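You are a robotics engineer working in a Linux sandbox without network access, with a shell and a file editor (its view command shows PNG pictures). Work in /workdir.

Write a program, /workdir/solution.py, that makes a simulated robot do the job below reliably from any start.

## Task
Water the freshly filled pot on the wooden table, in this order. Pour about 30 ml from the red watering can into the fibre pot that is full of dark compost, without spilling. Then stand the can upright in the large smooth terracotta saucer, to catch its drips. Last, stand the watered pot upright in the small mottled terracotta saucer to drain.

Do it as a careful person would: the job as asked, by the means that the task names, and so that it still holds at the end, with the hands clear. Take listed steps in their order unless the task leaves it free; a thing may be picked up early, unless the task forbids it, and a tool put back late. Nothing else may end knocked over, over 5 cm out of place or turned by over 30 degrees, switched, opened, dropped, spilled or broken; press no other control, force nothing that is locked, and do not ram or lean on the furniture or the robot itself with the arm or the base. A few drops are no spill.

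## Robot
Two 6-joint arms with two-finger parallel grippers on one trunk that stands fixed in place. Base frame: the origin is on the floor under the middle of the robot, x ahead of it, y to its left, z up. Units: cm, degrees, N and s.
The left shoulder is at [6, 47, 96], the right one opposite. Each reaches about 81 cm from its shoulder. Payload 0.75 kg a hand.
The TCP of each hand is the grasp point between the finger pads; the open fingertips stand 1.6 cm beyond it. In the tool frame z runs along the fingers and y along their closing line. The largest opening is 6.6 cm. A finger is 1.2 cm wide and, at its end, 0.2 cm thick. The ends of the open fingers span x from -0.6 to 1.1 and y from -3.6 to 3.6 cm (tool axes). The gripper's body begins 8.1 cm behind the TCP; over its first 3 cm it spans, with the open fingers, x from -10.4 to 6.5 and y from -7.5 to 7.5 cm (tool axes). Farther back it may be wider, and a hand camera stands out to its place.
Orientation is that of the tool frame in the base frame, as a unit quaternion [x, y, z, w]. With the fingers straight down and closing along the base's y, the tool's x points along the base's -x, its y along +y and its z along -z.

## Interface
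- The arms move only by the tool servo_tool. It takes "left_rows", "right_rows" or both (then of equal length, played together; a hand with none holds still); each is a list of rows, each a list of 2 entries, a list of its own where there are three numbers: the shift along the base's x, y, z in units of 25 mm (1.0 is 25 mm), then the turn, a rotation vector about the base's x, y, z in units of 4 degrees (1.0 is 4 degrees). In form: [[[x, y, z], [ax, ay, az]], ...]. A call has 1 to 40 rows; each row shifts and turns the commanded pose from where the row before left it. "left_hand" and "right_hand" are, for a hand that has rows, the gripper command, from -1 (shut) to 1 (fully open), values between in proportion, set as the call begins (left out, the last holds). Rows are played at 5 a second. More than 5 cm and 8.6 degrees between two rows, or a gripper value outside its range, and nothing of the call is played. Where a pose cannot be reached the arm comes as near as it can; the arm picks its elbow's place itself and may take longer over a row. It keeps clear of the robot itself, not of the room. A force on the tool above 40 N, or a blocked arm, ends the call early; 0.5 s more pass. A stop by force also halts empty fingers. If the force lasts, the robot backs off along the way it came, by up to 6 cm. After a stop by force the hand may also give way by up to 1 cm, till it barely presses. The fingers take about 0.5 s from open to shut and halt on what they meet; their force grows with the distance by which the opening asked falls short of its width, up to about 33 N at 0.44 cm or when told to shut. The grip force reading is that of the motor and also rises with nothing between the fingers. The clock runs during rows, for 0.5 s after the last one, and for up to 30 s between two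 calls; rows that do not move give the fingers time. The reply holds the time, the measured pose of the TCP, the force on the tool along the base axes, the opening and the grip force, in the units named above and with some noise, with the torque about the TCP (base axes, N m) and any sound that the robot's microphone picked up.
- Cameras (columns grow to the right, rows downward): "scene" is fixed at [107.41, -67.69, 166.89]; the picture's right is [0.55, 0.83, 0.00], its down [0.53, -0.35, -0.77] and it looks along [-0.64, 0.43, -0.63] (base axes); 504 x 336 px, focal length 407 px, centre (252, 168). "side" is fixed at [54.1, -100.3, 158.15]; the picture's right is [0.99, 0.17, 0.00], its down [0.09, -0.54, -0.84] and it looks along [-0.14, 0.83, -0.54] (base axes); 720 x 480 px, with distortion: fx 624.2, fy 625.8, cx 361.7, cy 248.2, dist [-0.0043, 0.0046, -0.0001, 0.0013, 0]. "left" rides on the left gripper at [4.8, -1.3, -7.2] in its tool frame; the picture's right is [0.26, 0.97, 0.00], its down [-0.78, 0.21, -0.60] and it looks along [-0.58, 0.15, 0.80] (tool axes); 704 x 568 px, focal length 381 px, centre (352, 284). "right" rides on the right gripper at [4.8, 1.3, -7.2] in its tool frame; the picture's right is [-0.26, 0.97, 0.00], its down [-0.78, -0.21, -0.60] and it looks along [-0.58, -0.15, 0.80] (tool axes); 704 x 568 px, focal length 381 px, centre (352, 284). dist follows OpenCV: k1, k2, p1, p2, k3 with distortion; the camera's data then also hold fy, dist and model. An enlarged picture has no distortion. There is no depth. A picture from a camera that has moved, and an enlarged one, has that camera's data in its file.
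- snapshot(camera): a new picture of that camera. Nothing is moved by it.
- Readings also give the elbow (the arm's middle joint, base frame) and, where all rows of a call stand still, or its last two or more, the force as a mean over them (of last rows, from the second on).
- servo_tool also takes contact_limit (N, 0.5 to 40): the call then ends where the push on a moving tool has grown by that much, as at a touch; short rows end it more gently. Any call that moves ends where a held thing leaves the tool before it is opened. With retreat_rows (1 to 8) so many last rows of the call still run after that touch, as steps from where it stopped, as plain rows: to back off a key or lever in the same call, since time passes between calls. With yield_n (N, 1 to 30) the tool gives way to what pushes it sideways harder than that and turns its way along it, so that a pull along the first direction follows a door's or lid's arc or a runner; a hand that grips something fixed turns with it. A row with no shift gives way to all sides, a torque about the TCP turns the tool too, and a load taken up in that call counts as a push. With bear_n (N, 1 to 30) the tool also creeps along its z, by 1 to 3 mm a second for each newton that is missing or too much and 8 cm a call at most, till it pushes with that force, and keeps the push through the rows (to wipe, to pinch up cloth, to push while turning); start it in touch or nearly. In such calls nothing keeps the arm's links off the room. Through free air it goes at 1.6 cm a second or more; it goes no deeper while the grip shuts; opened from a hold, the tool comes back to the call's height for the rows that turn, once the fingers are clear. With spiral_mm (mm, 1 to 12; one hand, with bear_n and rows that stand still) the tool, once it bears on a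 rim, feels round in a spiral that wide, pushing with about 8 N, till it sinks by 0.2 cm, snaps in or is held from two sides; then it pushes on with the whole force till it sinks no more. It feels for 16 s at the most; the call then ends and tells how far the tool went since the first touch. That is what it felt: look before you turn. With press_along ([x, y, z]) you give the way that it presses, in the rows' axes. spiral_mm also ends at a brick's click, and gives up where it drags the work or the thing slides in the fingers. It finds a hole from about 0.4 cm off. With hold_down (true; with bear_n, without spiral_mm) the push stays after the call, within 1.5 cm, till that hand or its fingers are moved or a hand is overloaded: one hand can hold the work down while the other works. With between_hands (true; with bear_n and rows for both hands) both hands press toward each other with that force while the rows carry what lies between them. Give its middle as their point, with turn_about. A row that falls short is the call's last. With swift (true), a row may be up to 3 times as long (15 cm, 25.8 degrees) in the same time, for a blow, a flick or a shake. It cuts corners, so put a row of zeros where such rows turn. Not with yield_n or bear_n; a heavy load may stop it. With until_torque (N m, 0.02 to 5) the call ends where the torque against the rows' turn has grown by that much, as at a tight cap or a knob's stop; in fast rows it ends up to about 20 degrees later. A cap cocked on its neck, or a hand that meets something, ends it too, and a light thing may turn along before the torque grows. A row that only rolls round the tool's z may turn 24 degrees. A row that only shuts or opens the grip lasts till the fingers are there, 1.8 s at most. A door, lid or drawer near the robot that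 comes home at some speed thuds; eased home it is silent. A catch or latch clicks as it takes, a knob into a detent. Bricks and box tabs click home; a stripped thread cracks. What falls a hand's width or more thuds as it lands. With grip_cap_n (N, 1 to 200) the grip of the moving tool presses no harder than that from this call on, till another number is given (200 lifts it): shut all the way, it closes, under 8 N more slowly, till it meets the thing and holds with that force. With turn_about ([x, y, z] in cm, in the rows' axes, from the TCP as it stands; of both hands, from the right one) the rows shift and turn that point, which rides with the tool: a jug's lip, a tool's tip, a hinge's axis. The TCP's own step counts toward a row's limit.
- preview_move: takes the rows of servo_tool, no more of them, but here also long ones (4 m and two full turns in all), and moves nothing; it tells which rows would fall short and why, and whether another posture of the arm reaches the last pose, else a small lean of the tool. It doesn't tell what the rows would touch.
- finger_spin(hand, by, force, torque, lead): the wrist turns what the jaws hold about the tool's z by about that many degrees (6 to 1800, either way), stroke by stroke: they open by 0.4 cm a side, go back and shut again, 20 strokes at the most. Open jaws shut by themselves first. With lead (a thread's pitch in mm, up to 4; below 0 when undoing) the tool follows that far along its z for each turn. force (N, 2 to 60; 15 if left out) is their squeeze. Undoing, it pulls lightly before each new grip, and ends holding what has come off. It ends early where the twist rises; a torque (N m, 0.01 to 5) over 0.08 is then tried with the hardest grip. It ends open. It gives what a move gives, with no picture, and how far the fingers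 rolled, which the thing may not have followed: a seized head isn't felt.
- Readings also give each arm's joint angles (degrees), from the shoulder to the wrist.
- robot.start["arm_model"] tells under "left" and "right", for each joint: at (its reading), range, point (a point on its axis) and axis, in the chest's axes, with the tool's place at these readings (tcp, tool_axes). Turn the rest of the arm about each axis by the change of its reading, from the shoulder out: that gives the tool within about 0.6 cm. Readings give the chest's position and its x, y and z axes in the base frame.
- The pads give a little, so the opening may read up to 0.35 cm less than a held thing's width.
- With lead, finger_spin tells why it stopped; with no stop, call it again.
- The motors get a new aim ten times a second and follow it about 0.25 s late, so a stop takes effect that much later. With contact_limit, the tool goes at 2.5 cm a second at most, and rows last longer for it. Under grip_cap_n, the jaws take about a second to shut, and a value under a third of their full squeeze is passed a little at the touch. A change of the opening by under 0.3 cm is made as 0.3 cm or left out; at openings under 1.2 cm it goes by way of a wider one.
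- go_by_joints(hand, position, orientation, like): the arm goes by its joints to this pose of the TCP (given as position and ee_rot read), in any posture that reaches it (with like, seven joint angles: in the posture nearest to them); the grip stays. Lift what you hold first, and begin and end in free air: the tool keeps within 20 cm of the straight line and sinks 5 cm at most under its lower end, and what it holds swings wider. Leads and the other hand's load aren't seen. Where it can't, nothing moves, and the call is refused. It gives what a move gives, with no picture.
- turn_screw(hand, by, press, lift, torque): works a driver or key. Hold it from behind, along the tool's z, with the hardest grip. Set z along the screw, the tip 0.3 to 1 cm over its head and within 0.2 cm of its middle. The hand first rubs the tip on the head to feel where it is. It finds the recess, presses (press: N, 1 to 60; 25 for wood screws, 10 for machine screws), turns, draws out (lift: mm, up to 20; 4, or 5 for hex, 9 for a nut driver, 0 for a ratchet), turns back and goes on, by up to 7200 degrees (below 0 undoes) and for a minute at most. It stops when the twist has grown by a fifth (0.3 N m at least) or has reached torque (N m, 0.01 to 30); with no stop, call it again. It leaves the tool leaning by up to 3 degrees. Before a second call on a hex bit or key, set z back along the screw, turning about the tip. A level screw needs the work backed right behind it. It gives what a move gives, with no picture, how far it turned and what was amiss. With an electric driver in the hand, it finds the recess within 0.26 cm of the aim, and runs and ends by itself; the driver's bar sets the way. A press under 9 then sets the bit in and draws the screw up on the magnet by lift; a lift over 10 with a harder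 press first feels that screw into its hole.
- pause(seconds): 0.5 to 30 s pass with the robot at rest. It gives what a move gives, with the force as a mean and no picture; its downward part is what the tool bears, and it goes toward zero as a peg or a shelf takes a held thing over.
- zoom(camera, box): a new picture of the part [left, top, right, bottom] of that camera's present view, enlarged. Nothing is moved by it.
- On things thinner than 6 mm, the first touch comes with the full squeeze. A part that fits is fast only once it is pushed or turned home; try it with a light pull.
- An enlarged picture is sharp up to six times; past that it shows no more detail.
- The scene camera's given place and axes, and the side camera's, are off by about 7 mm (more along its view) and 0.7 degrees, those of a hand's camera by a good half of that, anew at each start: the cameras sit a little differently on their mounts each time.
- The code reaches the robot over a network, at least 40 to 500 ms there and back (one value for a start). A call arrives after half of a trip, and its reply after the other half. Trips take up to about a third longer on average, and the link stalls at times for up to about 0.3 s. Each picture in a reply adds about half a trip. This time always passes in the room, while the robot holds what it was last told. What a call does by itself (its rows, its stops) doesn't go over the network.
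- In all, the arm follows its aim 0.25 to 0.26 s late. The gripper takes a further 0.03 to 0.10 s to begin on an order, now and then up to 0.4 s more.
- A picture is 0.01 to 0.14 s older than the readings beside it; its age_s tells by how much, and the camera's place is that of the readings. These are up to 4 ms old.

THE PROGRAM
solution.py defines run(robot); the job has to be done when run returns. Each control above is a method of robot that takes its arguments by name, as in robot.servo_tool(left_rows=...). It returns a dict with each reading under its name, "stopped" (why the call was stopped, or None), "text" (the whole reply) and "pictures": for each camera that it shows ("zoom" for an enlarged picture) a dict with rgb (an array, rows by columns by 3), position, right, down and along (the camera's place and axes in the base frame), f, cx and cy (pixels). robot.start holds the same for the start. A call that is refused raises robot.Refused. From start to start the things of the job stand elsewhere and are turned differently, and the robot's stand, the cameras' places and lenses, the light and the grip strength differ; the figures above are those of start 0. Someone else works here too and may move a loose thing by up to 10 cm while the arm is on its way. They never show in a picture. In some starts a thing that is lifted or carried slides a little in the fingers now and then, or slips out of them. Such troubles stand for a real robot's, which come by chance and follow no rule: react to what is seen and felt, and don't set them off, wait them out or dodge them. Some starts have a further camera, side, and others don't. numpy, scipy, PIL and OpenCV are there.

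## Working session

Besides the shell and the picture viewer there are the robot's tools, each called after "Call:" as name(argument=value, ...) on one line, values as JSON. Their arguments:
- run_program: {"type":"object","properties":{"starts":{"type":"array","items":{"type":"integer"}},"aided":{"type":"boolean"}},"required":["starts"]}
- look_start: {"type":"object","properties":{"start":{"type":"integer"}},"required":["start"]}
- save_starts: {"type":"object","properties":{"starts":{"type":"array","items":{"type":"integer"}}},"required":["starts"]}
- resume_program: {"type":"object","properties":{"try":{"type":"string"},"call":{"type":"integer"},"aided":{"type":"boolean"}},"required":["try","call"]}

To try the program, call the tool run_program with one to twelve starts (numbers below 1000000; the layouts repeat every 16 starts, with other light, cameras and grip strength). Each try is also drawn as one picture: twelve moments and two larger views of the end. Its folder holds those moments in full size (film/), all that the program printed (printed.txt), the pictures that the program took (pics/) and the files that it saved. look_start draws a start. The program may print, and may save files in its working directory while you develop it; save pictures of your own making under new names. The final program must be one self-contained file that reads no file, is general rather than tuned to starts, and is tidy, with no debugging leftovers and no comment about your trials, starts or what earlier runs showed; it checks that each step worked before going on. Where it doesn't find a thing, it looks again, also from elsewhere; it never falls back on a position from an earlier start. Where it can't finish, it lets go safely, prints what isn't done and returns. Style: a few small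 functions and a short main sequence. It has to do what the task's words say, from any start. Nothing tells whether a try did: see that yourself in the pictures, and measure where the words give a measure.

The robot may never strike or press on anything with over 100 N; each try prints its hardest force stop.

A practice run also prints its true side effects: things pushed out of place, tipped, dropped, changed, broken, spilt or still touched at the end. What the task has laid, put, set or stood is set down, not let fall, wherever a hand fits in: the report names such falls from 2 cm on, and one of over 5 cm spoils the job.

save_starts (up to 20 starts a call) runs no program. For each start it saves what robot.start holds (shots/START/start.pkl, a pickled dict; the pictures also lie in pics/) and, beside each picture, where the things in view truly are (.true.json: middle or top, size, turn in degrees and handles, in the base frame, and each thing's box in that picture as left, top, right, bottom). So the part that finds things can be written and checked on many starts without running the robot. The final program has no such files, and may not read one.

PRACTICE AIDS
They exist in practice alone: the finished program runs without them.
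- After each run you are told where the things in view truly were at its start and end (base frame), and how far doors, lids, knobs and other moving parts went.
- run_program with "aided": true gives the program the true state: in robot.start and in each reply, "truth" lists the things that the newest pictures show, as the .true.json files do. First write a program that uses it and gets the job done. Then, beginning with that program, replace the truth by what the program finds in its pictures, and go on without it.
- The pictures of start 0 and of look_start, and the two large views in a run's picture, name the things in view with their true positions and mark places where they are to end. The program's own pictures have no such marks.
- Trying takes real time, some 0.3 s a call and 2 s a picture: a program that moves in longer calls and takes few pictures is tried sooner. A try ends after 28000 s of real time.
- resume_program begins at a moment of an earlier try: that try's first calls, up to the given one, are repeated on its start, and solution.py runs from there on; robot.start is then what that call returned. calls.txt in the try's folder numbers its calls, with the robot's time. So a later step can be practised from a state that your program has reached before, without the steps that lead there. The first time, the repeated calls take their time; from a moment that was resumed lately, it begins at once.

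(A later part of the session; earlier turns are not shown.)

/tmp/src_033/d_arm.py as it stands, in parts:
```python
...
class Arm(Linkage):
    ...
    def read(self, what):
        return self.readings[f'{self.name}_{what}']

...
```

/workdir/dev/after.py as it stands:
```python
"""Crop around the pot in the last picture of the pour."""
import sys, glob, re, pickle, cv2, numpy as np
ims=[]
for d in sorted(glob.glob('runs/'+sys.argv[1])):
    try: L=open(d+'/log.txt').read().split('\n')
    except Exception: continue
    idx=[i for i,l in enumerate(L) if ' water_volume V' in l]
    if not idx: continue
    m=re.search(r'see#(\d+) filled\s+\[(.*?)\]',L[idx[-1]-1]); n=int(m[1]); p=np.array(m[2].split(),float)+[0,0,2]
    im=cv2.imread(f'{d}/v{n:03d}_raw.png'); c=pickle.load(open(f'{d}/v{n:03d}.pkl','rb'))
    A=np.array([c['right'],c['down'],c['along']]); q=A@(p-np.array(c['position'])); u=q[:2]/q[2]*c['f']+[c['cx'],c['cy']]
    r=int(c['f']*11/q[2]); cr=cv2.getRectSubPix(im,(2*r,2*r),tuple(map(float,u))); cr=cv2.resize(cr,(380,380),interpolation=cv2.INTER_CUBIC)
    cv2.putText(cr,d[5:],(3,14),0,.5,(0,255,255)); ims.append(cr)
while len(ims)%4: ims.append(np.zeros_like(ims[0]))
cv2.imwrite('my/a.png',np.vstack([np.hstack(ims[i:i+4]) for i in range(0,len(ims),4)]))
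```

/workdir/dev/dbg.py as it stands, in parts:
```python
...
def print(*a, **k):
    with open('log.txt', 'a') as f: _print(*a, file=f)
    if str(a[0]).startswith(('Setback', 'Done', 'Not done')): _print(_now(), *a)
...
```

```bash
cd /workdir; cat runs/035_start194/printed.txt; sed -n '/watch/,$p' runs/035_start194/log.txt | cut -c1-200 | head -90
```

```text
 266.9 Done: 37 ml poured, and the can and the pot stand in their saucers.
  60.6 watch [ -58.   23.   54.   13.   46. -154.] eye [ 8. 15. 29.]
  60.6   see#26 waterin [ 58.61 -19.96  93.08] ypr [108.4  17.2  -0.3] 0.94/18 off 1.6 d 102 L
  60.6 misreading [0.11 1.47 0.51] ypr [-1.4  1.5  0.9] bias [ 0.    0.   -0.04] ypr [-0.  -0.9  0. ]
  60.6   see#27 waterin [ 61.03 -20.52  93.21] ypr [106.3  16.   -5.1] 0.89/18 off 2.5 d 40 L
  60.6   see#27 filled  [54.72  0.75 88.59] ypr [-0.5 -4.   2.7] 0.80/18 off 1.7 d 39 L
  68.7 bring err [ 0.14  0.11  0.15  0.22 -0.25 -0.17] width 0.68
  68.7   see#28 waterin [ 61.39 -20.5   91.98] ypr [106.4  13.8  -4.9] 0.91/15 off 0.1 d 41 T
  68.7   see#28 filled  [54.69  0.77 88.62] ypr [-0.5 -4.2  2.5] 0.83/15 off 0.0 d 39 T
  72.9   see#29 waterin [ 58.99 -19.98  91.97] ypr [108.1  15.   -0.4] 0.92/18 off 1.6 d 102 L
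  72.9 misreading [0.11 1.48 0.47] ypr [-1.5  1.6  0.8] bias [ 0.    0.   -0.04] ypr [-0.  -0.9  0. ]
  72.9   see#30 waterin [ 61.63 -20.32  92.25] ypr [106.7  13.9  -5.1] 0.91/18 off 2.7 d 42 L
  72.9   see#30 filled  [54.73  0.76 88.74] ypr [-0.6 -4.1  2.3] 0.84/18 off 1.7 d 39 L
  72.9 water_volume V 256.8 tilt 15.0 lat 29 fwd 25 n 42/42 x -4.2..-1.1 slope 1.1
  78.9 bring err [ 0.04  0.25 -0.08  0.69  0.17  0.18] width 0.68
  78.9   see#31 waterin [ 61.67 -21.63  93.76] ypr [106.1  22.8  -5.3] 0.85/15 off 0.1 d 41 T
  78.9   see#31 filled  [54.71  0.75 88.78] ypr [-0.6 -4.   2.4] 0.82/15 off 0.0 d 39 T
  82.7 bring err [ 0.05  0.06  0.1   0.13 -0.23  0.16] width 0.68
  82.7   see#32 waterin [ 61.78 -21.71  93.06] ypr [106.4  23.4  -5.1] 0.87/15 off 0.1 d 41 T
  82.7   see#32 filled  [54.7   0.76 88.76] ypr [-0.6 -4.   2.4] 0.85/15 off 0.0 d 39 T
  82.7   see#33 waterin [ 61.75 -21.72  92.94] ypr [106.5  23.3  -5. ] 0.85/15 off 0.1 d 41 T
  82.7   see#33 filled  [54.67  0.77 88.8 ] ypr [-0.6 -3.9  2.5] 0.84/15 off 0.0 d 39 T
  82.7 water_volume V 253.3 tilt 24.4 lat 27 fwd 16 n 50/52 x -3.7..0.1 slope 0.3
  82.7   see#34 waterin [ 61.72 -21.76  92.85] ypr [106.5  23.3  -4.9] 0.89/15 off 0.1 d 41 T
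  82.7   see#34 filled  [54.69  0.77 88.78] ypr [-0.6 -3.9  2.5] 0.88/15 off 0.0 d 39 T
  82.7 water_volume V 252.4 tilt 24.5 lat 27 fwd 15 n 48/50 x -3.6..0.1 slope 0.1
  82.7 steady_volume 252.8 lip [-2.4   0.16 10.14]
  95.7 burst rest 24.7 tilt 33.7 s 1.77 poured~ 13.0
  95.7   see#35 waterin [ 62.13 -21.51  93.29] ypr [106.5  23.2  -5.3] 0.90/15 off 0.3 d 41 T
  95.7   see#35 filled  [54.7   0.75 88.78] ypr [-0.6 -4.   2.4] 0.80/15 off 0.0 d 39 T
  95.7 water_volume V 252.0 tilt 24.4 lat 28 fwd 16 n 50/52 x -3.7..0.2 slope 0.5
  95.7   see#36 waterin [ 62.11 -21.56  93.33] ypr [106.4  23.3  -5.4] 0.89/15 off 0.1 d 41 T
  95.7   see#36 filled  [54.71  0.75 88.79] ypr [-0.6 -4.   2.4] 0.80/15 off 0.0 d 39 T
  95.7 water_volume V 250.4 tilt 24.4 lat 28 fwd 16 n 53/54 x -3.7..0.3 slope 0.4
  95.7   see#37 waterin [ 62.09 -21.56  93.35] ypr [106.5  23.2  -5.3] 0.88/15 off 0.0 d 41 T
  95.7   see#37 filled  [54.69  0.75 88.81] ypr [-0.6 -4.   2.5] 0.83/15 off 0.0 d 39 T
  95.7 water_volume V 249.3 tilt 24.3 lat 28 fwd 16 n 52/54 x -3.8..0.2 slope 0.3
  95.7 steady_volume 250.4 lip [-2.32 -0.19 10.63]
 109.6 burst rest 24.7 tilt 34.7 s 1.77 poured~ 15.5
 109.6   see#38 waterin [ 61.99 -21.5   93.02] ypr [105.7  23.5  -6.6] 0.88/15 off 0.2 d 41 T
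 109.6   see#38 filled  [54.73  0.77 88.72] ypr [-0.6 -4.1  2.4] 0.89/15 off 0.1 d 39 T
 109.6 water_volume V 243.6 tilt 24.7 lat 26 fwd 15 n 49/51 x -3.6..0.2 slope 0.4
 109.6   see#39 waterin [ 62.01 -21.53  93.02] ypr [105.7  23.6  -6.8] 0.89/15 off 0.0 d 41 T
 109.6   see#39 filled  [54.77  0.78 88.67] ypr [-0.6 -4.1  2.4] 0.84/15 off 0.1 d 39 T
 109.6 water_volume V 241.6 tilt 24.8 lat 26 fwd 15 n 48/51 x -3.6..0.1 slope 1.0
 109.6   see#40 waterin [ 61.99 -21.55  93.05] ypr [105.7  23.6  -6.7] 0.89/15 off 0.0 d 41 T
 109.6   see#40 filled  [54.77  0.79 88.63] ypr [-0.6 -4.   2.4] 0.86/15 off 0.0 d 39 T
 109.6 water_volume V 239.9 tilt 24.8 lat 26 fwd 15 n 48/51 x -3.7..0.1 slope 0.4
 109.6   see#41 waterin [ 61.97 -21.6   93.09] ypr [105.7  23.6  -6.8] 0.89/15 off 0.1 d 41 T
 109.6   see#41 filled  [54.76  0.78 88.63] ypr [-0.6 -4.   2.5] 0.87/15 off 0.0 d 39 T
 109.6 water_volume V 240.6 tilt 24.9 lat 26 fwd 15 n 50/53 x -3.7..0.1 slope 0.6
 109.6 steady_volume 241.1 lip [-2.28  0.06 10.37]
 126.1 burst rest 24.7 tilt 35.0 s 2.63 poured~ 24.7
 126.1   see#42 waterin [ 61.84 -21.46  92.69] ypr [106.6  23.7  -4.9] 0.88/15 off 0.1 d 41 T
 126.1   see#42 filled  [54.77  0.78 88.59] ypr [-0.6 -4.   2.5] 0.89/15 off 0.0 d 39 T
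 126.1 water_volume V 230.0 tilt 24.8 lat 28 fwd 15 n 50/52 x -3.5..0.5 slope 0.7
 126.1   see#43 waterin [ 61.81 -21.51  92.71] ypr [106.6  23.7  -4.8] 0.89/15 off 0.1 d 41 T
 126.1   see#43 filled  [54.78  0.77 88.56] ypr [-0.6 -4.   2.4] 0.89/15 off 0.0 d 39 T
 126.1 water_volume V 231.9 tilt 24.8 lat 28 fwd 15 n 52/53 x -3.5..0.5 slope 0.4
 126.1   see#44 waterin [ 61.8  -21.53  92.75] ypr [106.5  23.8  -4.9] 0.86/15 off 0.0 d 41 T
 126.1   see#44 filled  [54.79  0.78 88.54] ypr [-0.6 -4.   2.4] 0.86/15 off 0.0 d 39 T
 126.1 water_volume V 232.1 tilt 24.9 lat 28 fwd 15 n 50/51 x -3.5..0.4 slope 0.5
 126.1 steady_volume 231.9 lip [-2.14  0.08 10.1 ]
 139.1 burst rest 24.7 tilt 35.3 s 2.59 poured~ 30.0
 139.1   see#45 waterin [ 62.17 -21.43  92.79] ypr [106.7  23.7  -5.1] 0.87/15 off 0.1 d 41 T
 139.1   see#45 filled  [54.79  0.78 88.53] ypr [-0.6 -3.9  2.5] 0.86/15 off 0.0 d 39 T
 139.1 water_volume V 217.4 tilt 24.8 lat 28 fwd 15 n 51/53 x -3.5..0.5 slope 0.8
 139.1   see#46 waterin [ 62.16 -21.43  92.79] ypr [106.7  23.6  -5.1] 0.86/15 off 0.0 d 41 T
 139.1   see#46 filled  [54.81  0.82 88.51] ypr [-0.6 -3.9  2.5] 0.85/15 off 0.0 d 39 T
 139.1 water_volume V 215.7 tilt 24.7 lat 28 fwd 15 n 51/53 x -3.6..0.5 slope 0.8
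 139.1   see#47 waterin [ 62.11 -21.47  92.83] ypr [106.7  23.7  -5.1] 0.85/15 off 0.1 d 41 T
 139.1   see#47 filled  [54.82  0.81 88.5 ] ypr [-0.6 -3.9  2.5] 0.86/15 off 0.0 d 39 T
 139.1 water_volume V 215.9 tilt 24.8 lat 28 fwd 15 n 51/53 x -3.6..0.5 slope 0.9
 139.1 steady_volume 215.9 lip [-2.22 -0.09 10.25]
 155.4 find large saucer [ 40.91 -19.71] 0 [1.0, 0.23, 1.0, 0.0]
 155.4 plan_seat [ 40.91 -19.71  85.8 ] ypr [171.3   0.    0. ] q [ 12.  10. 118. -75. -73. -26.]
 167.7 watch [-68.  11.  77.  21.  54.  75.] eye [ 14. -24.  26.]
 167.7   see#51 waterin [ 40.75 -19.58  90.93] ypr [168.6   3.4  -1.7] 0.94/18 off 0.8 d 109 L
 167.7 misreading [0.44 0.08 0.62] ypr [-2.7  2.5 -1.7] bias [ 0.    0.   -0.04] ypr [-0.  -0.9  0. ]
 167.7   see#52 waterin [ 43.09 -20.29  91.07] ypr [167.    7.2  -4.4] 0.94/18 off 2.4 d 36 L
 167.7   see#52 large s [ 43.96 -20.38  85.26] ypr [-1.7 -4.1  1.5] 1.00/18 off 0.3 d 39 L
 167.7 aim load in target [ 0.47 -0.16  5.85] ypr [-0.1  3.4 -1.7]
 173.4 bring err [ 0.1   0.05 -0.04 -0.02  0.13  0.18] width 0.61
 173.4   see#53 waterin [ 43.72 -20.47  87.  ] ypr [167.5   3.8  -2.5] 0.95/15 off 0.2 d 38 T
 173.4   see#53 large s [ 43.93 -20.35  85.29] ypr [-1.7 -4.2  1.7] 1.00/15 off 0.0 d 39 T
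 173.4 aim load in target [0.06 0.09 1.72] ypr [-0.  -0.1  0.1]
 173.4 aim load in target [0.06 0.09 1.72] ypr [-0.  -0.1  0.1]
 188.5 set_down [ 41.58 -19.79  85.29] ypr [171.5  -2.5   1.6]
 188.5   see#54 large s [ 43.88 -20.36  85.34] ypr [-1.7 -4.1  1.6] 1.00/15 off 0.1 d 39 T
 188.5   see#54 waterin [ 43.94 -20.42  86.29] ypr [167.3   3.6  -2.7] 0.95/15 off 0.2 d 38 T
 202.7 find filled pot [52.33  1.09] 0 [0.67, 0.76, 0.62, 0.25, 0.72]
```

```bash
cd /workdir; cat > dev/slopes.py <<'EOF'
import re,sys,glob,numpy as np
rows=[]
for r in sorted(sum((glob.glob('runs/'+p) for p in sys.argv[1:]),[]),key=lambda r:(int(r.split('start')[1])%16,r)):
    try: L=open(r+'/log.txt').read().split('\n')
    except OSError: continue
    V=[(float(m[1]),float(m[2]),float(m[3]),float(m[4]),float(m[5])) for l in L for m in [re.search(r'V (\S+) tilt (\S+).* x (\S+?)\.\.(\S+) slope (\S+)',l)] if m]
    S=[float(m[1]) for l in L for m in [re.search(r'steady_volume (\S+) lip',l)] if m]
    B=[(float(m[1]),float(m[2])) for l in L for m in [re.search(r'burst rest \S+ tilt (\S+) s (\S+)',l)] if m]
    if len(S)<2: continue
    V=np.array(V); fl=-np.diff(S)
    print('%2d'%(int(r.split('start')[1])%16),r[5:].replace('_start',' ').ljust(8),'first %5.1f (x %.1f..%.1f) later %5.1f +- %.1f'%(V[0,4],V[0,2],V[0,3],np.median(V[1:,4]),V[1:,4].std()),' '.join('%4.1f/%.1fs'%(f,b[1]) for f,b in zip(fl,B)), 'sum %.0f'%fl.sum())
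    rows.append((V[0,4],np.median(V[1:,4]),fl[0]))
rows=np.array(rows); print(rows.mean(0),rows.std(0),np.corrcoef(rows.T))
EOF
python3 dev/slopes.py '028*' '033*' '034*' '035*'; python3 dev/after.py '035*'
```

```text
 0 028 112  first   0.6 (x -4.2..-1.2) later   0.1 +- 0.3  1.7/1.8s  5.6/1.8s  9.3/3.0s 13.5/3.0s sum 30
 0 028 128  first   0.3 (x -4.3..-1.5) later   0.1 +- 0.2  4.9/1.8s  6.9/3.0s  5.3/3.0s  7.7/3.0s  5.6/1.9s sum 30
 0 028 144  first   0.6 (x -3.9..0.5) later  -0.1 +- 0.1  1.9/1.8s 11.1/1.8s 11.5/2.1s  3.9/0.8s sum 28
 0 033 160  first  -0.5 (x -4.6..-1.2) later  -0.8 +- 0.2  0.9/1.8s  0.8/1.8s  5.8/1.8s 10.1/3.0s  9.2/3.0s  2.1/0.8s sum 29
 0 034 176  first   0.3 (x -4.4..-1.0) later  -0.1 +- 0.3  5.4/1.8s  6.3/3.0s  5.2/3.0s  7.1/3.0s  6.0/2.4s sum 30
 0 035 192  first   0.4 (x -4.2..-1.4) later   0.1 +- 0.3 -0.5/1.8s  5.1/1.8s  9.6/3.0s  6.8/3.0s  5.9/3.0s  4.6/1.4s sum 32
 1 028 129  first   1.3 (x -4.1..0.5) later   1.1 +- 0.1  4.7/1.8s  7.6/3.0s  8.8/3.0s  6.8/3.0s  1.2/0.6s sum 29
 1 033 161  first   0.9 (x -4.2..0.6) later   0.5 +- 0.2  4.9/1.8s  7.5/3.0s  7.2/3.0s  6.4/3.0s  6.4/1.7s sum 32
 1 034 177  first   0.8 (x -4.3..0.1) later   0.6 +- 0.2  1.0/1.8s  7.6/1.8s 10.1/3.0s 12.5/3.0s sum 31
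 1 035 193  first  -0.1 (x -4.4..0.9) later  -0.5 +- 0.1  1.0/1.8s  6.3/1.8s  8.8/3.0s  8.6/3.0s  5.3/1.7s sum 30
 2 028 130  first   0.1 (x -4.3..-1.2) later  -0.2 +- 0.3  0.7/1.8s  5.5/1.8s  9.7/3.0s  7.6/3.0s 10.1/2.5s sum 34
 2 033 162  first  -0.3 (x -4.3..-1.2) later  -0.6 +- 0.2  0.8/1.8s -0.8/1.8s  7.7/1.8s  8.1/3.0s 10.9/3.0s  0.8/0.6s  2.8/0.4s sum 30
 2 034 178  first   0.6 (x -3.6..-1.3) later   0.6 +- 0.4  3.5/1.8s  8.2/1.8s 12.1/3.0s  6.4/1.4s sum 30
 2 035 194  first   1.1 (x -4.2..-1.1) later   0.5 +- 0.2  2.4/1.8s  9.3/1.8s  9.2/2.6s 16.0/2.6s sum 37
 3 033 163  first   0.3 (x -4.2..0.9) later   0.0 +- 0.1 -2.0/1.8s  4.4/1.8s  2.6/3.0s  4.7/3.0s  4.2/3.0s  3.1/3.0s  6.6/3.0s  5.4/2.9s sum 29
 3 034 179  first   1.2 (x -4.2..1.4) later   0.3 +- 0.2  3.4/1.8s  9.3/1.8s 10.3/2.6s  1.3/1.6s  8.7/1.3s sum 33
 4 033 164  first   1.3 (x -4.2..0.4) later   1.1 +- 0.2  3.3/1.8s  8.7/1.8s 11.5/2.9s  5.2/1.4s sum 29
 5 033 165  first   0.5 (x -4.4..0.1) later   0.3 +- 0.1 -0.7/1.8s  4.6/1.8s  7.8/3.0s  7.5/3.0s  6.7/3.0s  4.7/1.7s sum 31
 5 034 181  first   0.6 (x -4.7..1.1) later   0.5 +- 0.1  0.4/1.8s  3.6/1.8s  8.5/1.8s 13.2/2.9s  3.0/0.7s sum 29
 5 035 197  first   1.0 (x -4.2..0.4) later   0.8 +- 0.1  0.2/1.8s  7.3/1.8s 11.6/3.0s  9.8/2.8s sum 29
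 6 033 166  first   0.9 (x -4.2..1.2) later   0.2 +- 0.1  2.2/1.8s  6.2/1.8s  9.2/3.0s 10.3/3.0s  0.9/0.3s sum 29
 6 035 198  first   0.6 (x -4.3..1.1) later   0.3 +- 0.2 -0.2/1.8s  4.8/1.8s 11.1/3.0s 10.5/3.0s  2.6/0.8s sum 29
 7 033 167  first   1.7 (x -4.3..0.1) later   1.0 +- 0.1  0.7/1.8s  7.2/1.8s 10.9/3.0s 11.9/3.0s sum 31
 8 033 168  first   1.2 (x -4.5..0.4) later  -0.1 +- 0.2 -0.7/1.8s  5.5/1.8s  7.4/3.0s  6.9/3.0s  6.6/3.0s  5.0/1.8s sum 31
 8 034 184  first   1.1 (x -4.3..-0.0) later   0.6 +- 0.1 -0.2/1.8s  5.8/1.8s  8.3/3.0s  8.5/3.0s  9.3/2.6s sum 32
 8 035 200  first   6.5 (x -3.7..0.9) later   6.7 +- 0.2 27.7/1.8s  8.3/0.0s sum 36
 9 028 105  first   0.4 (x -3.7..-1.6) later   0.6 +- 0.4 -0.5/1.8s  6.5/1.8s  8.8/3.0s 10.9/3.0s  4.1/0.9s sum 30
 9 028 121  first  -0.3 (x -4.4..-1.3) later  -0.4 +- 0.3 -0.8/1.8s  5.1/1.8s  7.3/3.0s  5.8/3.0s  7.1/3.0s  5.5/2.2s sum 30
 9 028 137  first   0.5 (x -4.4..-1.2) later   0.2 +- 0.4 -0.2/1.8s  5.9/1.8s 11.4/3.0s 10.4/3.0s  4.5/0.4s sum 32
 9 028 153  first  -0.7 (x -3.6..-1.5) later  -0.2 +- 0.3  0.8/1.8s  6.1/1.8s  9.4/3.0s  7.8/3.0s  6.8/2.2s sum 31
 9 033 169  first   0.6 (x -4.1..-0.9) later   0.1 +- 0.2  2.2/1.8s  7.6/1.8s 12.8/3.0s  6.6/1.6s sum 29
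 9 034 185  first  -0.3 (x -4.1..-1.6) later   0.2 +- 0.3  3.5/1.8s  5.7/1.8s  8.8/3.0s  7.5/3.0s  8.4/1.6s sum 34
 9 035 201  first   0.7 (x -4.0..-1.0) later   0.3 +- 0.2 -0.1/1.8s  5.8/1.8s 12.2/3.0s 10.7/3.0s sum 29
10 033 170  first   0.5 (x -4.4..0.6) later   0.2 +- 0.1  1.1/1.8s  8.0/1.8s  6.6/3.0s  8.6/3.0s  3.7/1.9s sum 28
11 028 123  first   0.9 (x -4.2..-1.3) later  -3.1 +- 1.9  2.3/1.8s  8.3/1.8s  9.2/3.0s  5.8/3.0s 13.8/2.2s sum 39
11 028 139  first   0.9 (x -4.1..-1.1) later  -0.2 +- 0.2  4.6/1.8s  5.5/3.0s  4.7/3.0s  2.6/3.0s  5.2/3.0s  8.3/3.0s sum 31
11 033 171  first   0.3 (x -4.4..-0.3) later   0.1 +- 0.6 -0.0/1.8s  5.4/1.8s  9.4/3.0s  9.2/3.0s  8.3/1.8s sum 32
11 034 187  first   0.1 (x -4.4..-0.5) later   0.2 +- 0.4  1.7/1.8s  8.1/1.8s 14.8/3.0s  3.4/0.8s  0.5/0.1s sum 28
11 035 203  first   0.7 (x -4.7..-0.7) later   0.7 +- 0.3  2.9/1.8s  9.8/1.8s 10.4/2.5s  8.9/1.5s sum 32
12 034 172  first   0.8 (x -4.7..0.5) later   0.5 +- 0.1  3.0/1.8s  7.5/1.8s 12.1/3.0s  7.1/1.7s sum 30
12 035 188  first   0.6 (x -4.8..0.4) later   0.2 +- 0.1  1.3/1.8s  6.7/1.8s  9.6/3.0s 10.7/3.0s sum 28
13 034 173  first   0.5 (x -3.9..1.1) later  -0.1 +- 0.1 -0.6/1.8s  5.0/1.8s -0.0/3.0s  9.0/3.0s 10.2/3.0s  7.4/1.7s sum 31
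13 035 189  first   1.1 (x -4.3..0.9) later   0.6 +- 0.2  0.9/1.8s  2.1/1.8s 12.2/1.8s 12.8/1.9s  2.2/0.0s sum 30
14 034 174  first   0.4 (x -3.9..1.1) later  -0.1 +- 0.2  1.2/1.8s  4.9/1.8s  9.0/3.0s 12.0/3.0s  1.0/0.4s sum 28
14 035 190  first   1.5 (x -4.1..1.1) later   0.6 +- 0.1  0.5/1.8s  6.5/1.8s 11.8/3.0s 11.8/2.9s sum 31
15 028 143  first   0.7 (x -4.5..-1.6) later   1.0 +- 0.2  0.3/1.8s  4.4/1.8s 10.7/3.0s 11.5/3.0s  2.1/0.5s sum 29
15 034 175  first  -0.6 (x -5.0..-1.2) later  -0.2 +- 0.3 -2.1/1.8s  4.4/1.8s  8.7/3.0s  8.1/3.0s  8.1/3.0s  3.1/0.8s sum 30
15 035 191  first  -0.1 (x -4.8..-0.9) later  -0.2 +- 0.4  3.1/1.8s  4.2/1.8s  7.1/3.0s  9.3/3.0s  8.1/1.9s sum 32
[0.67083333 0.29375    1.92708333] [1.00456424 1.12987946 4.17166731] [[1.         0.82562047 0.81051303]
 [0.82562047 1.         0.75860917]
 [0.81051303 0.75860917 1.        ]]
```

View /workdir/my/a.png

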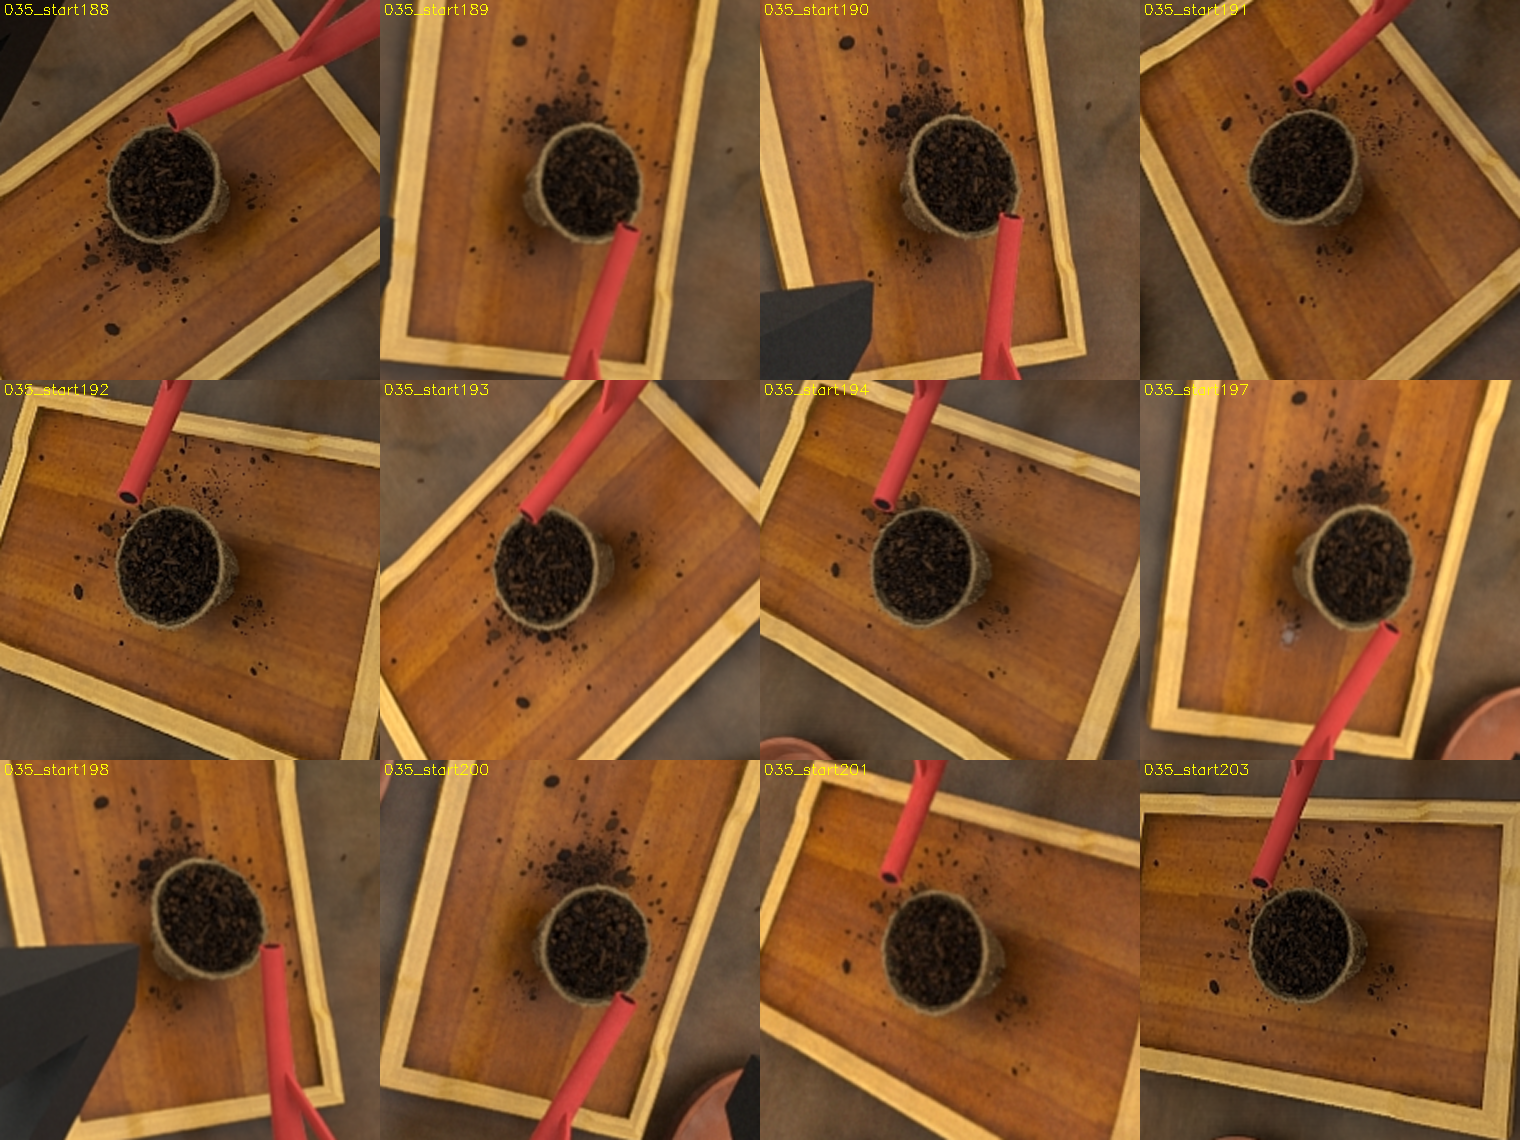

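```bash
cd /workdir; sed -n '1,32p' runs/035_start203/log.txt | cut -c1-200; echo; grep -E "water_volume|steady|burst|watch|FAIL" runs/028_start123/log.txt | cut -c1-170 | head -50; grep steady runs/035_start197/log.txt
```

```text
   0.0 find watering can [ 53.85 -17.25] 78 [0.87, 0.72, 0.72, 0.88, 0.74]
   0.0 find filled pot [49.13 12.2 ] 0 [0.77, 0.42, 0.2, 0.7, 0.34]
   0.0 find large saucer [ 37.39 -17.97] 0 [1.0, 0.22, 1.0, 0.0]
   0.0 find small saucer [52.65 29.75] 0 [1.0, 0.29, 1.0, 0.0]
   9.0 find watering can [ 53.86 -17.23] 78 [0.85, 0.73, 0.73, 0.88, 0.74]
   9.0 plan_grasp [-2.9  0.  15.8] ypr [-180.   16.  -90.] q [ 68.  18. 115. -97.  83.  59.]
  17.1   see#19 waterin [ 53.68 -19.61  84.51] ypr [75.4 -3.7  2.8] 0.90/18 off 2.4 d 14 L
  20.7   see#20 waterin [ 53.64 -19.55  84.95] ypr [74.9 -3.6  2.8] 0.91/15 off 0.4 d 12 T
  23.5   see#21 waterin [ 53.6  -19.38  85.07] ypr [74.6 -3.7  2.8] 0.95/15 off 0.2 d 9 T
  29.3   see#22 waterin [ 53.72 -19.19  85.16] ypr [74.9 -3.7  2.2] 0.77/15 off 0.2 d 5 T
  39.5 pick width 0.69 force 32.9 tool in thing [-2.99 -0.46 15.78] ypr [179.8  16.9 -90.4] bias [0.   0.   0.16] ypr [ 0.  -3.7  2.2] mount [ 0.23 -0.11  0.9 ] 0.95
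  39.5 find filled pot [49.14 12.2 ] 0 [0.77, 0.41, 0.23, 0.71, 0.3]
  51.7 watch [-38. -11. 104. -57.  33. -76.] eye [10. 16. 31.]
  51.7   see#26 waterin [49.55 -9.26 93.12] ypr [92.6 18.6  0.1] 0.92/18 off 0.9 d 100 L
  51.7 misreading [ 0.58 -0.22  0.62] ypr [ 2.5  7.8 -2.5] bias [-0.01 -0.01 -0.16] ypr [-0.1  3.7 -2.2]
  51.7   see#27 waterin [ 47.2  -12.29  93.69] ypr [98.2 23.7  9.7] 0.89/28 off 3.9 d 42 L
  51.7   see#27 filled  [44.57  8.48 86.5 ] ypr [ 2.2  7.9 -5.6] 0.91/18 off 1.4 d 38 L
  58.2 bring err [ 0.06 -0.08  0.04 -0.38 -0.24 -0.36] width 0.68
  58.2   see#28 waterin [ 46.96 -13.12  92.04] ypr [97.3 20.5  9.1] 0.91/15 off 0.4 d 44 T
  58.2   see#28 filled  [44.56  8.47 86.5 ] ypr [ 2.2  8.3 -5.7] 0.89/15 off 0.0 d 38 T
  61.8   see#29 waterin [49.55 -9.89 91.52] ypr [92.2 15.1 -0.2] 0.94/18 off 1.0 d 102 L
  61.8 misreading [ 0.74 -0.17  0.58] ypr [ 2.7  7.6 -2.3] bias [-0.01 -0.01 -0.16] ypr [-0.1  3.7 -2.2]
  61.8   see#30 waterin [ 46.96 -13.5   91.27] ypr [98.8 18.8  9.6] 0.69/28 off 4.4 d 46 L
Setback: the watering can does not show where it should.
  76.5 find filled pot [49.14 12.21] 0 [0.77, 0.42, 0.16, 0.7, 0.26]
  89.6 watch [ -44.   -5.   85.  -21.   54. -110.] eye [ 6. 16. 31.]
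  89.6   see#34 waterin [49.52 -9.2  93.05] ypr [92.7 18.5 -0.1] 0.92/18 off 0.9 d 100 L
  89.6 misreading [ 0.56 -0.21  0.63] ypr [ 2.5  7.8 -2.6] bias [-0.01 -0.01 -0.16] ypr [-0.1  3.7 -2.2]
  89.6   see#35 waterin [ 47.15 -11.53  93.11] ypr [99.3 22.6  8.6] 0.90/28 off 3.3 d 40 L
  89.6   see#35 filled  [44.12  9.14 86.53] ypr [ 3.7  7.4 -4.6] 0.94/18 off 1.6 d 42 L
  95.1 bring err [ 0.19 -0.02  0.09 -0.16 -0.23 -0.15] width 0.68
  95.1   see#36 waterin [ 47.18 -12.38  91.65] ypr [98.6 19.3  8.3] 0.89/15 off 0.4 d 41 T

  65.9 watch [-37.  -8.  89. -33.  56. -84.] eye [10. 18. 33.]
  79.9 water_volume V 261.1 tilt 15.6 lat 30 fwd 27 n 33/33 x -4.2..-1.3 slope 0.9
  87.2 water_volume V 258.5 tilt 24.6 lat 29 fwd 18 n 45/47 x -4.1..0.0 slope -1.1
  87.2 water_volume V 258.6 tilt 24.4 lat 29 fwd 18 n 45/47 x -4.2..-0.0 slope -1.0
  87.2 steady_volume 258.5 lip [-1.22 -0.22 10.64]
  98.5 burst rest 24.5 tilt 33.5 s 1.77 poured~ 13.0
  98.5 water_volume V 255.8 tilt 25.1 lat 28 fwd 17 n 44/46 x -4.0..0.1 slope -0.4
  98.5 water_volume V 256.6 tilt 25.0 lat 28 fwd 17 n 43/45 x -3.9..0.1 slope 0.0
  98.5 steady_volume 256.2 lip [-1.24  0.03  9.73]
 107.8 burst rest 24.5 tilt 34.5 s 1.77 poured~ 15.4
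 107.8 water_volume V 246.6 tilt 25.1 lat 29 fwd 17 n 44/46 x -3.9..0.2 slope -0.2
 107.8 water_volume V 248.4 tilt 25.1 lat 29 fwd 17 n 42/44 x -3.9..0.0 slope 0.0
 107.8 water_volume V 246.0 tilt 24.9 lat 28 fwd 17 n 44/46 x -4.0..0.1 slope -1.1
 107.8 water_volume V 247.9 tilt 25.0 lat 29 fwd 17 n 43/45 x -4.0..0.1 slope -0.3
 107.8 water_volume V 250.7 tilt 24.8 lat 29 fwd 17 n 43/45 x -4.0..0.1 slope -0.7
 107.8 steady_volume 247.9 lip [-1.3  -0.02 10.05]
 124.7 burst rest 24.5 tilt 34.8 s 3.00 poured~ 23.6
 124.7 water_volume V 238.3 tilt 24.1 lat 29 fwd 18 n 45/48 x -4.4..-0.1 slope -3.2
 124.7 water_volume V 239.2 tilt 24.1 lat 29 fwd 18 n 44/47 x -4.4..-0.0 slope -3.1
 124.7 steady_volume 238.7 lip [-1.75 -0.26  9.3 ]
 139.3 burst rest 24.5 tilt 35.1 s 3.00 poured~ 29.0
 139.3 water_volume V 236.1 tilt 24.9 lat 29 fwd 17 n 44/49 x -4.2..0.2 slope -4.2
 139.3 water_volume V 232.9 tilt 24.7 lat 29 fwd 18 n 45/50 x -4.2..0.2 slope -4.3
 139.3 water_volume V 232.9 tilt 24.7 lat 29 fwd 18 n 45/49 x -4.2..0.1 slope -4.2
 139.3 steady_volume 232.9 lip [-1.44 -0.27  9.71]
 153.9 burst rest 24.5 tilt 35.3 s 2.17 poured~ 30.0
 153.9 water_volume V 217.4 tilt 24.7 lat 29 fwd 18 n 47/49 x -4.3..0.2 slope -4.7
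 153.9 water_volume V 220.3 tilt 24.8 lat 29 fwd 18 n 44/49 x -4.2..0.3 slope -5.1
 153.9 water_volume V 219.1 tilt 24.6 lat 29 fwd 18 n 45/48 x -4.3..0.2 slope -4.6
 153.9 water_volume V 214.3 tilt 24.7 lat 29 fwd 18 n 48/49 x -4.3..0.2 slope -4.8
 153.9 water_volume V 219.6 tilt 24.8 lat 29 fwd 18 n 47/49 x -4.3..0.1 slope -4.4
 153.9 steady_volume 219.1 lip [-1.28 -0.16 10.04]
 185.7 watch [-31.  37.  51. -68.  82. -77.] eye [ 20. -21.  28.]
 105.3 steady_volume 265.4 lip [-2.16 -0.01 10.3 ]
 121.4 steady_volume 265.2 lip [-2.42 -0.1  10.39]
 132.7 steady_volume 257.9 lip [-2.45 -0.18 10.09]
 145.8 steady_volume 246.3 lip [-2.42 -0.12 10.36]
 160.3 steady_volume 236.5 lip [-2.34 -0.11 10.28]
```

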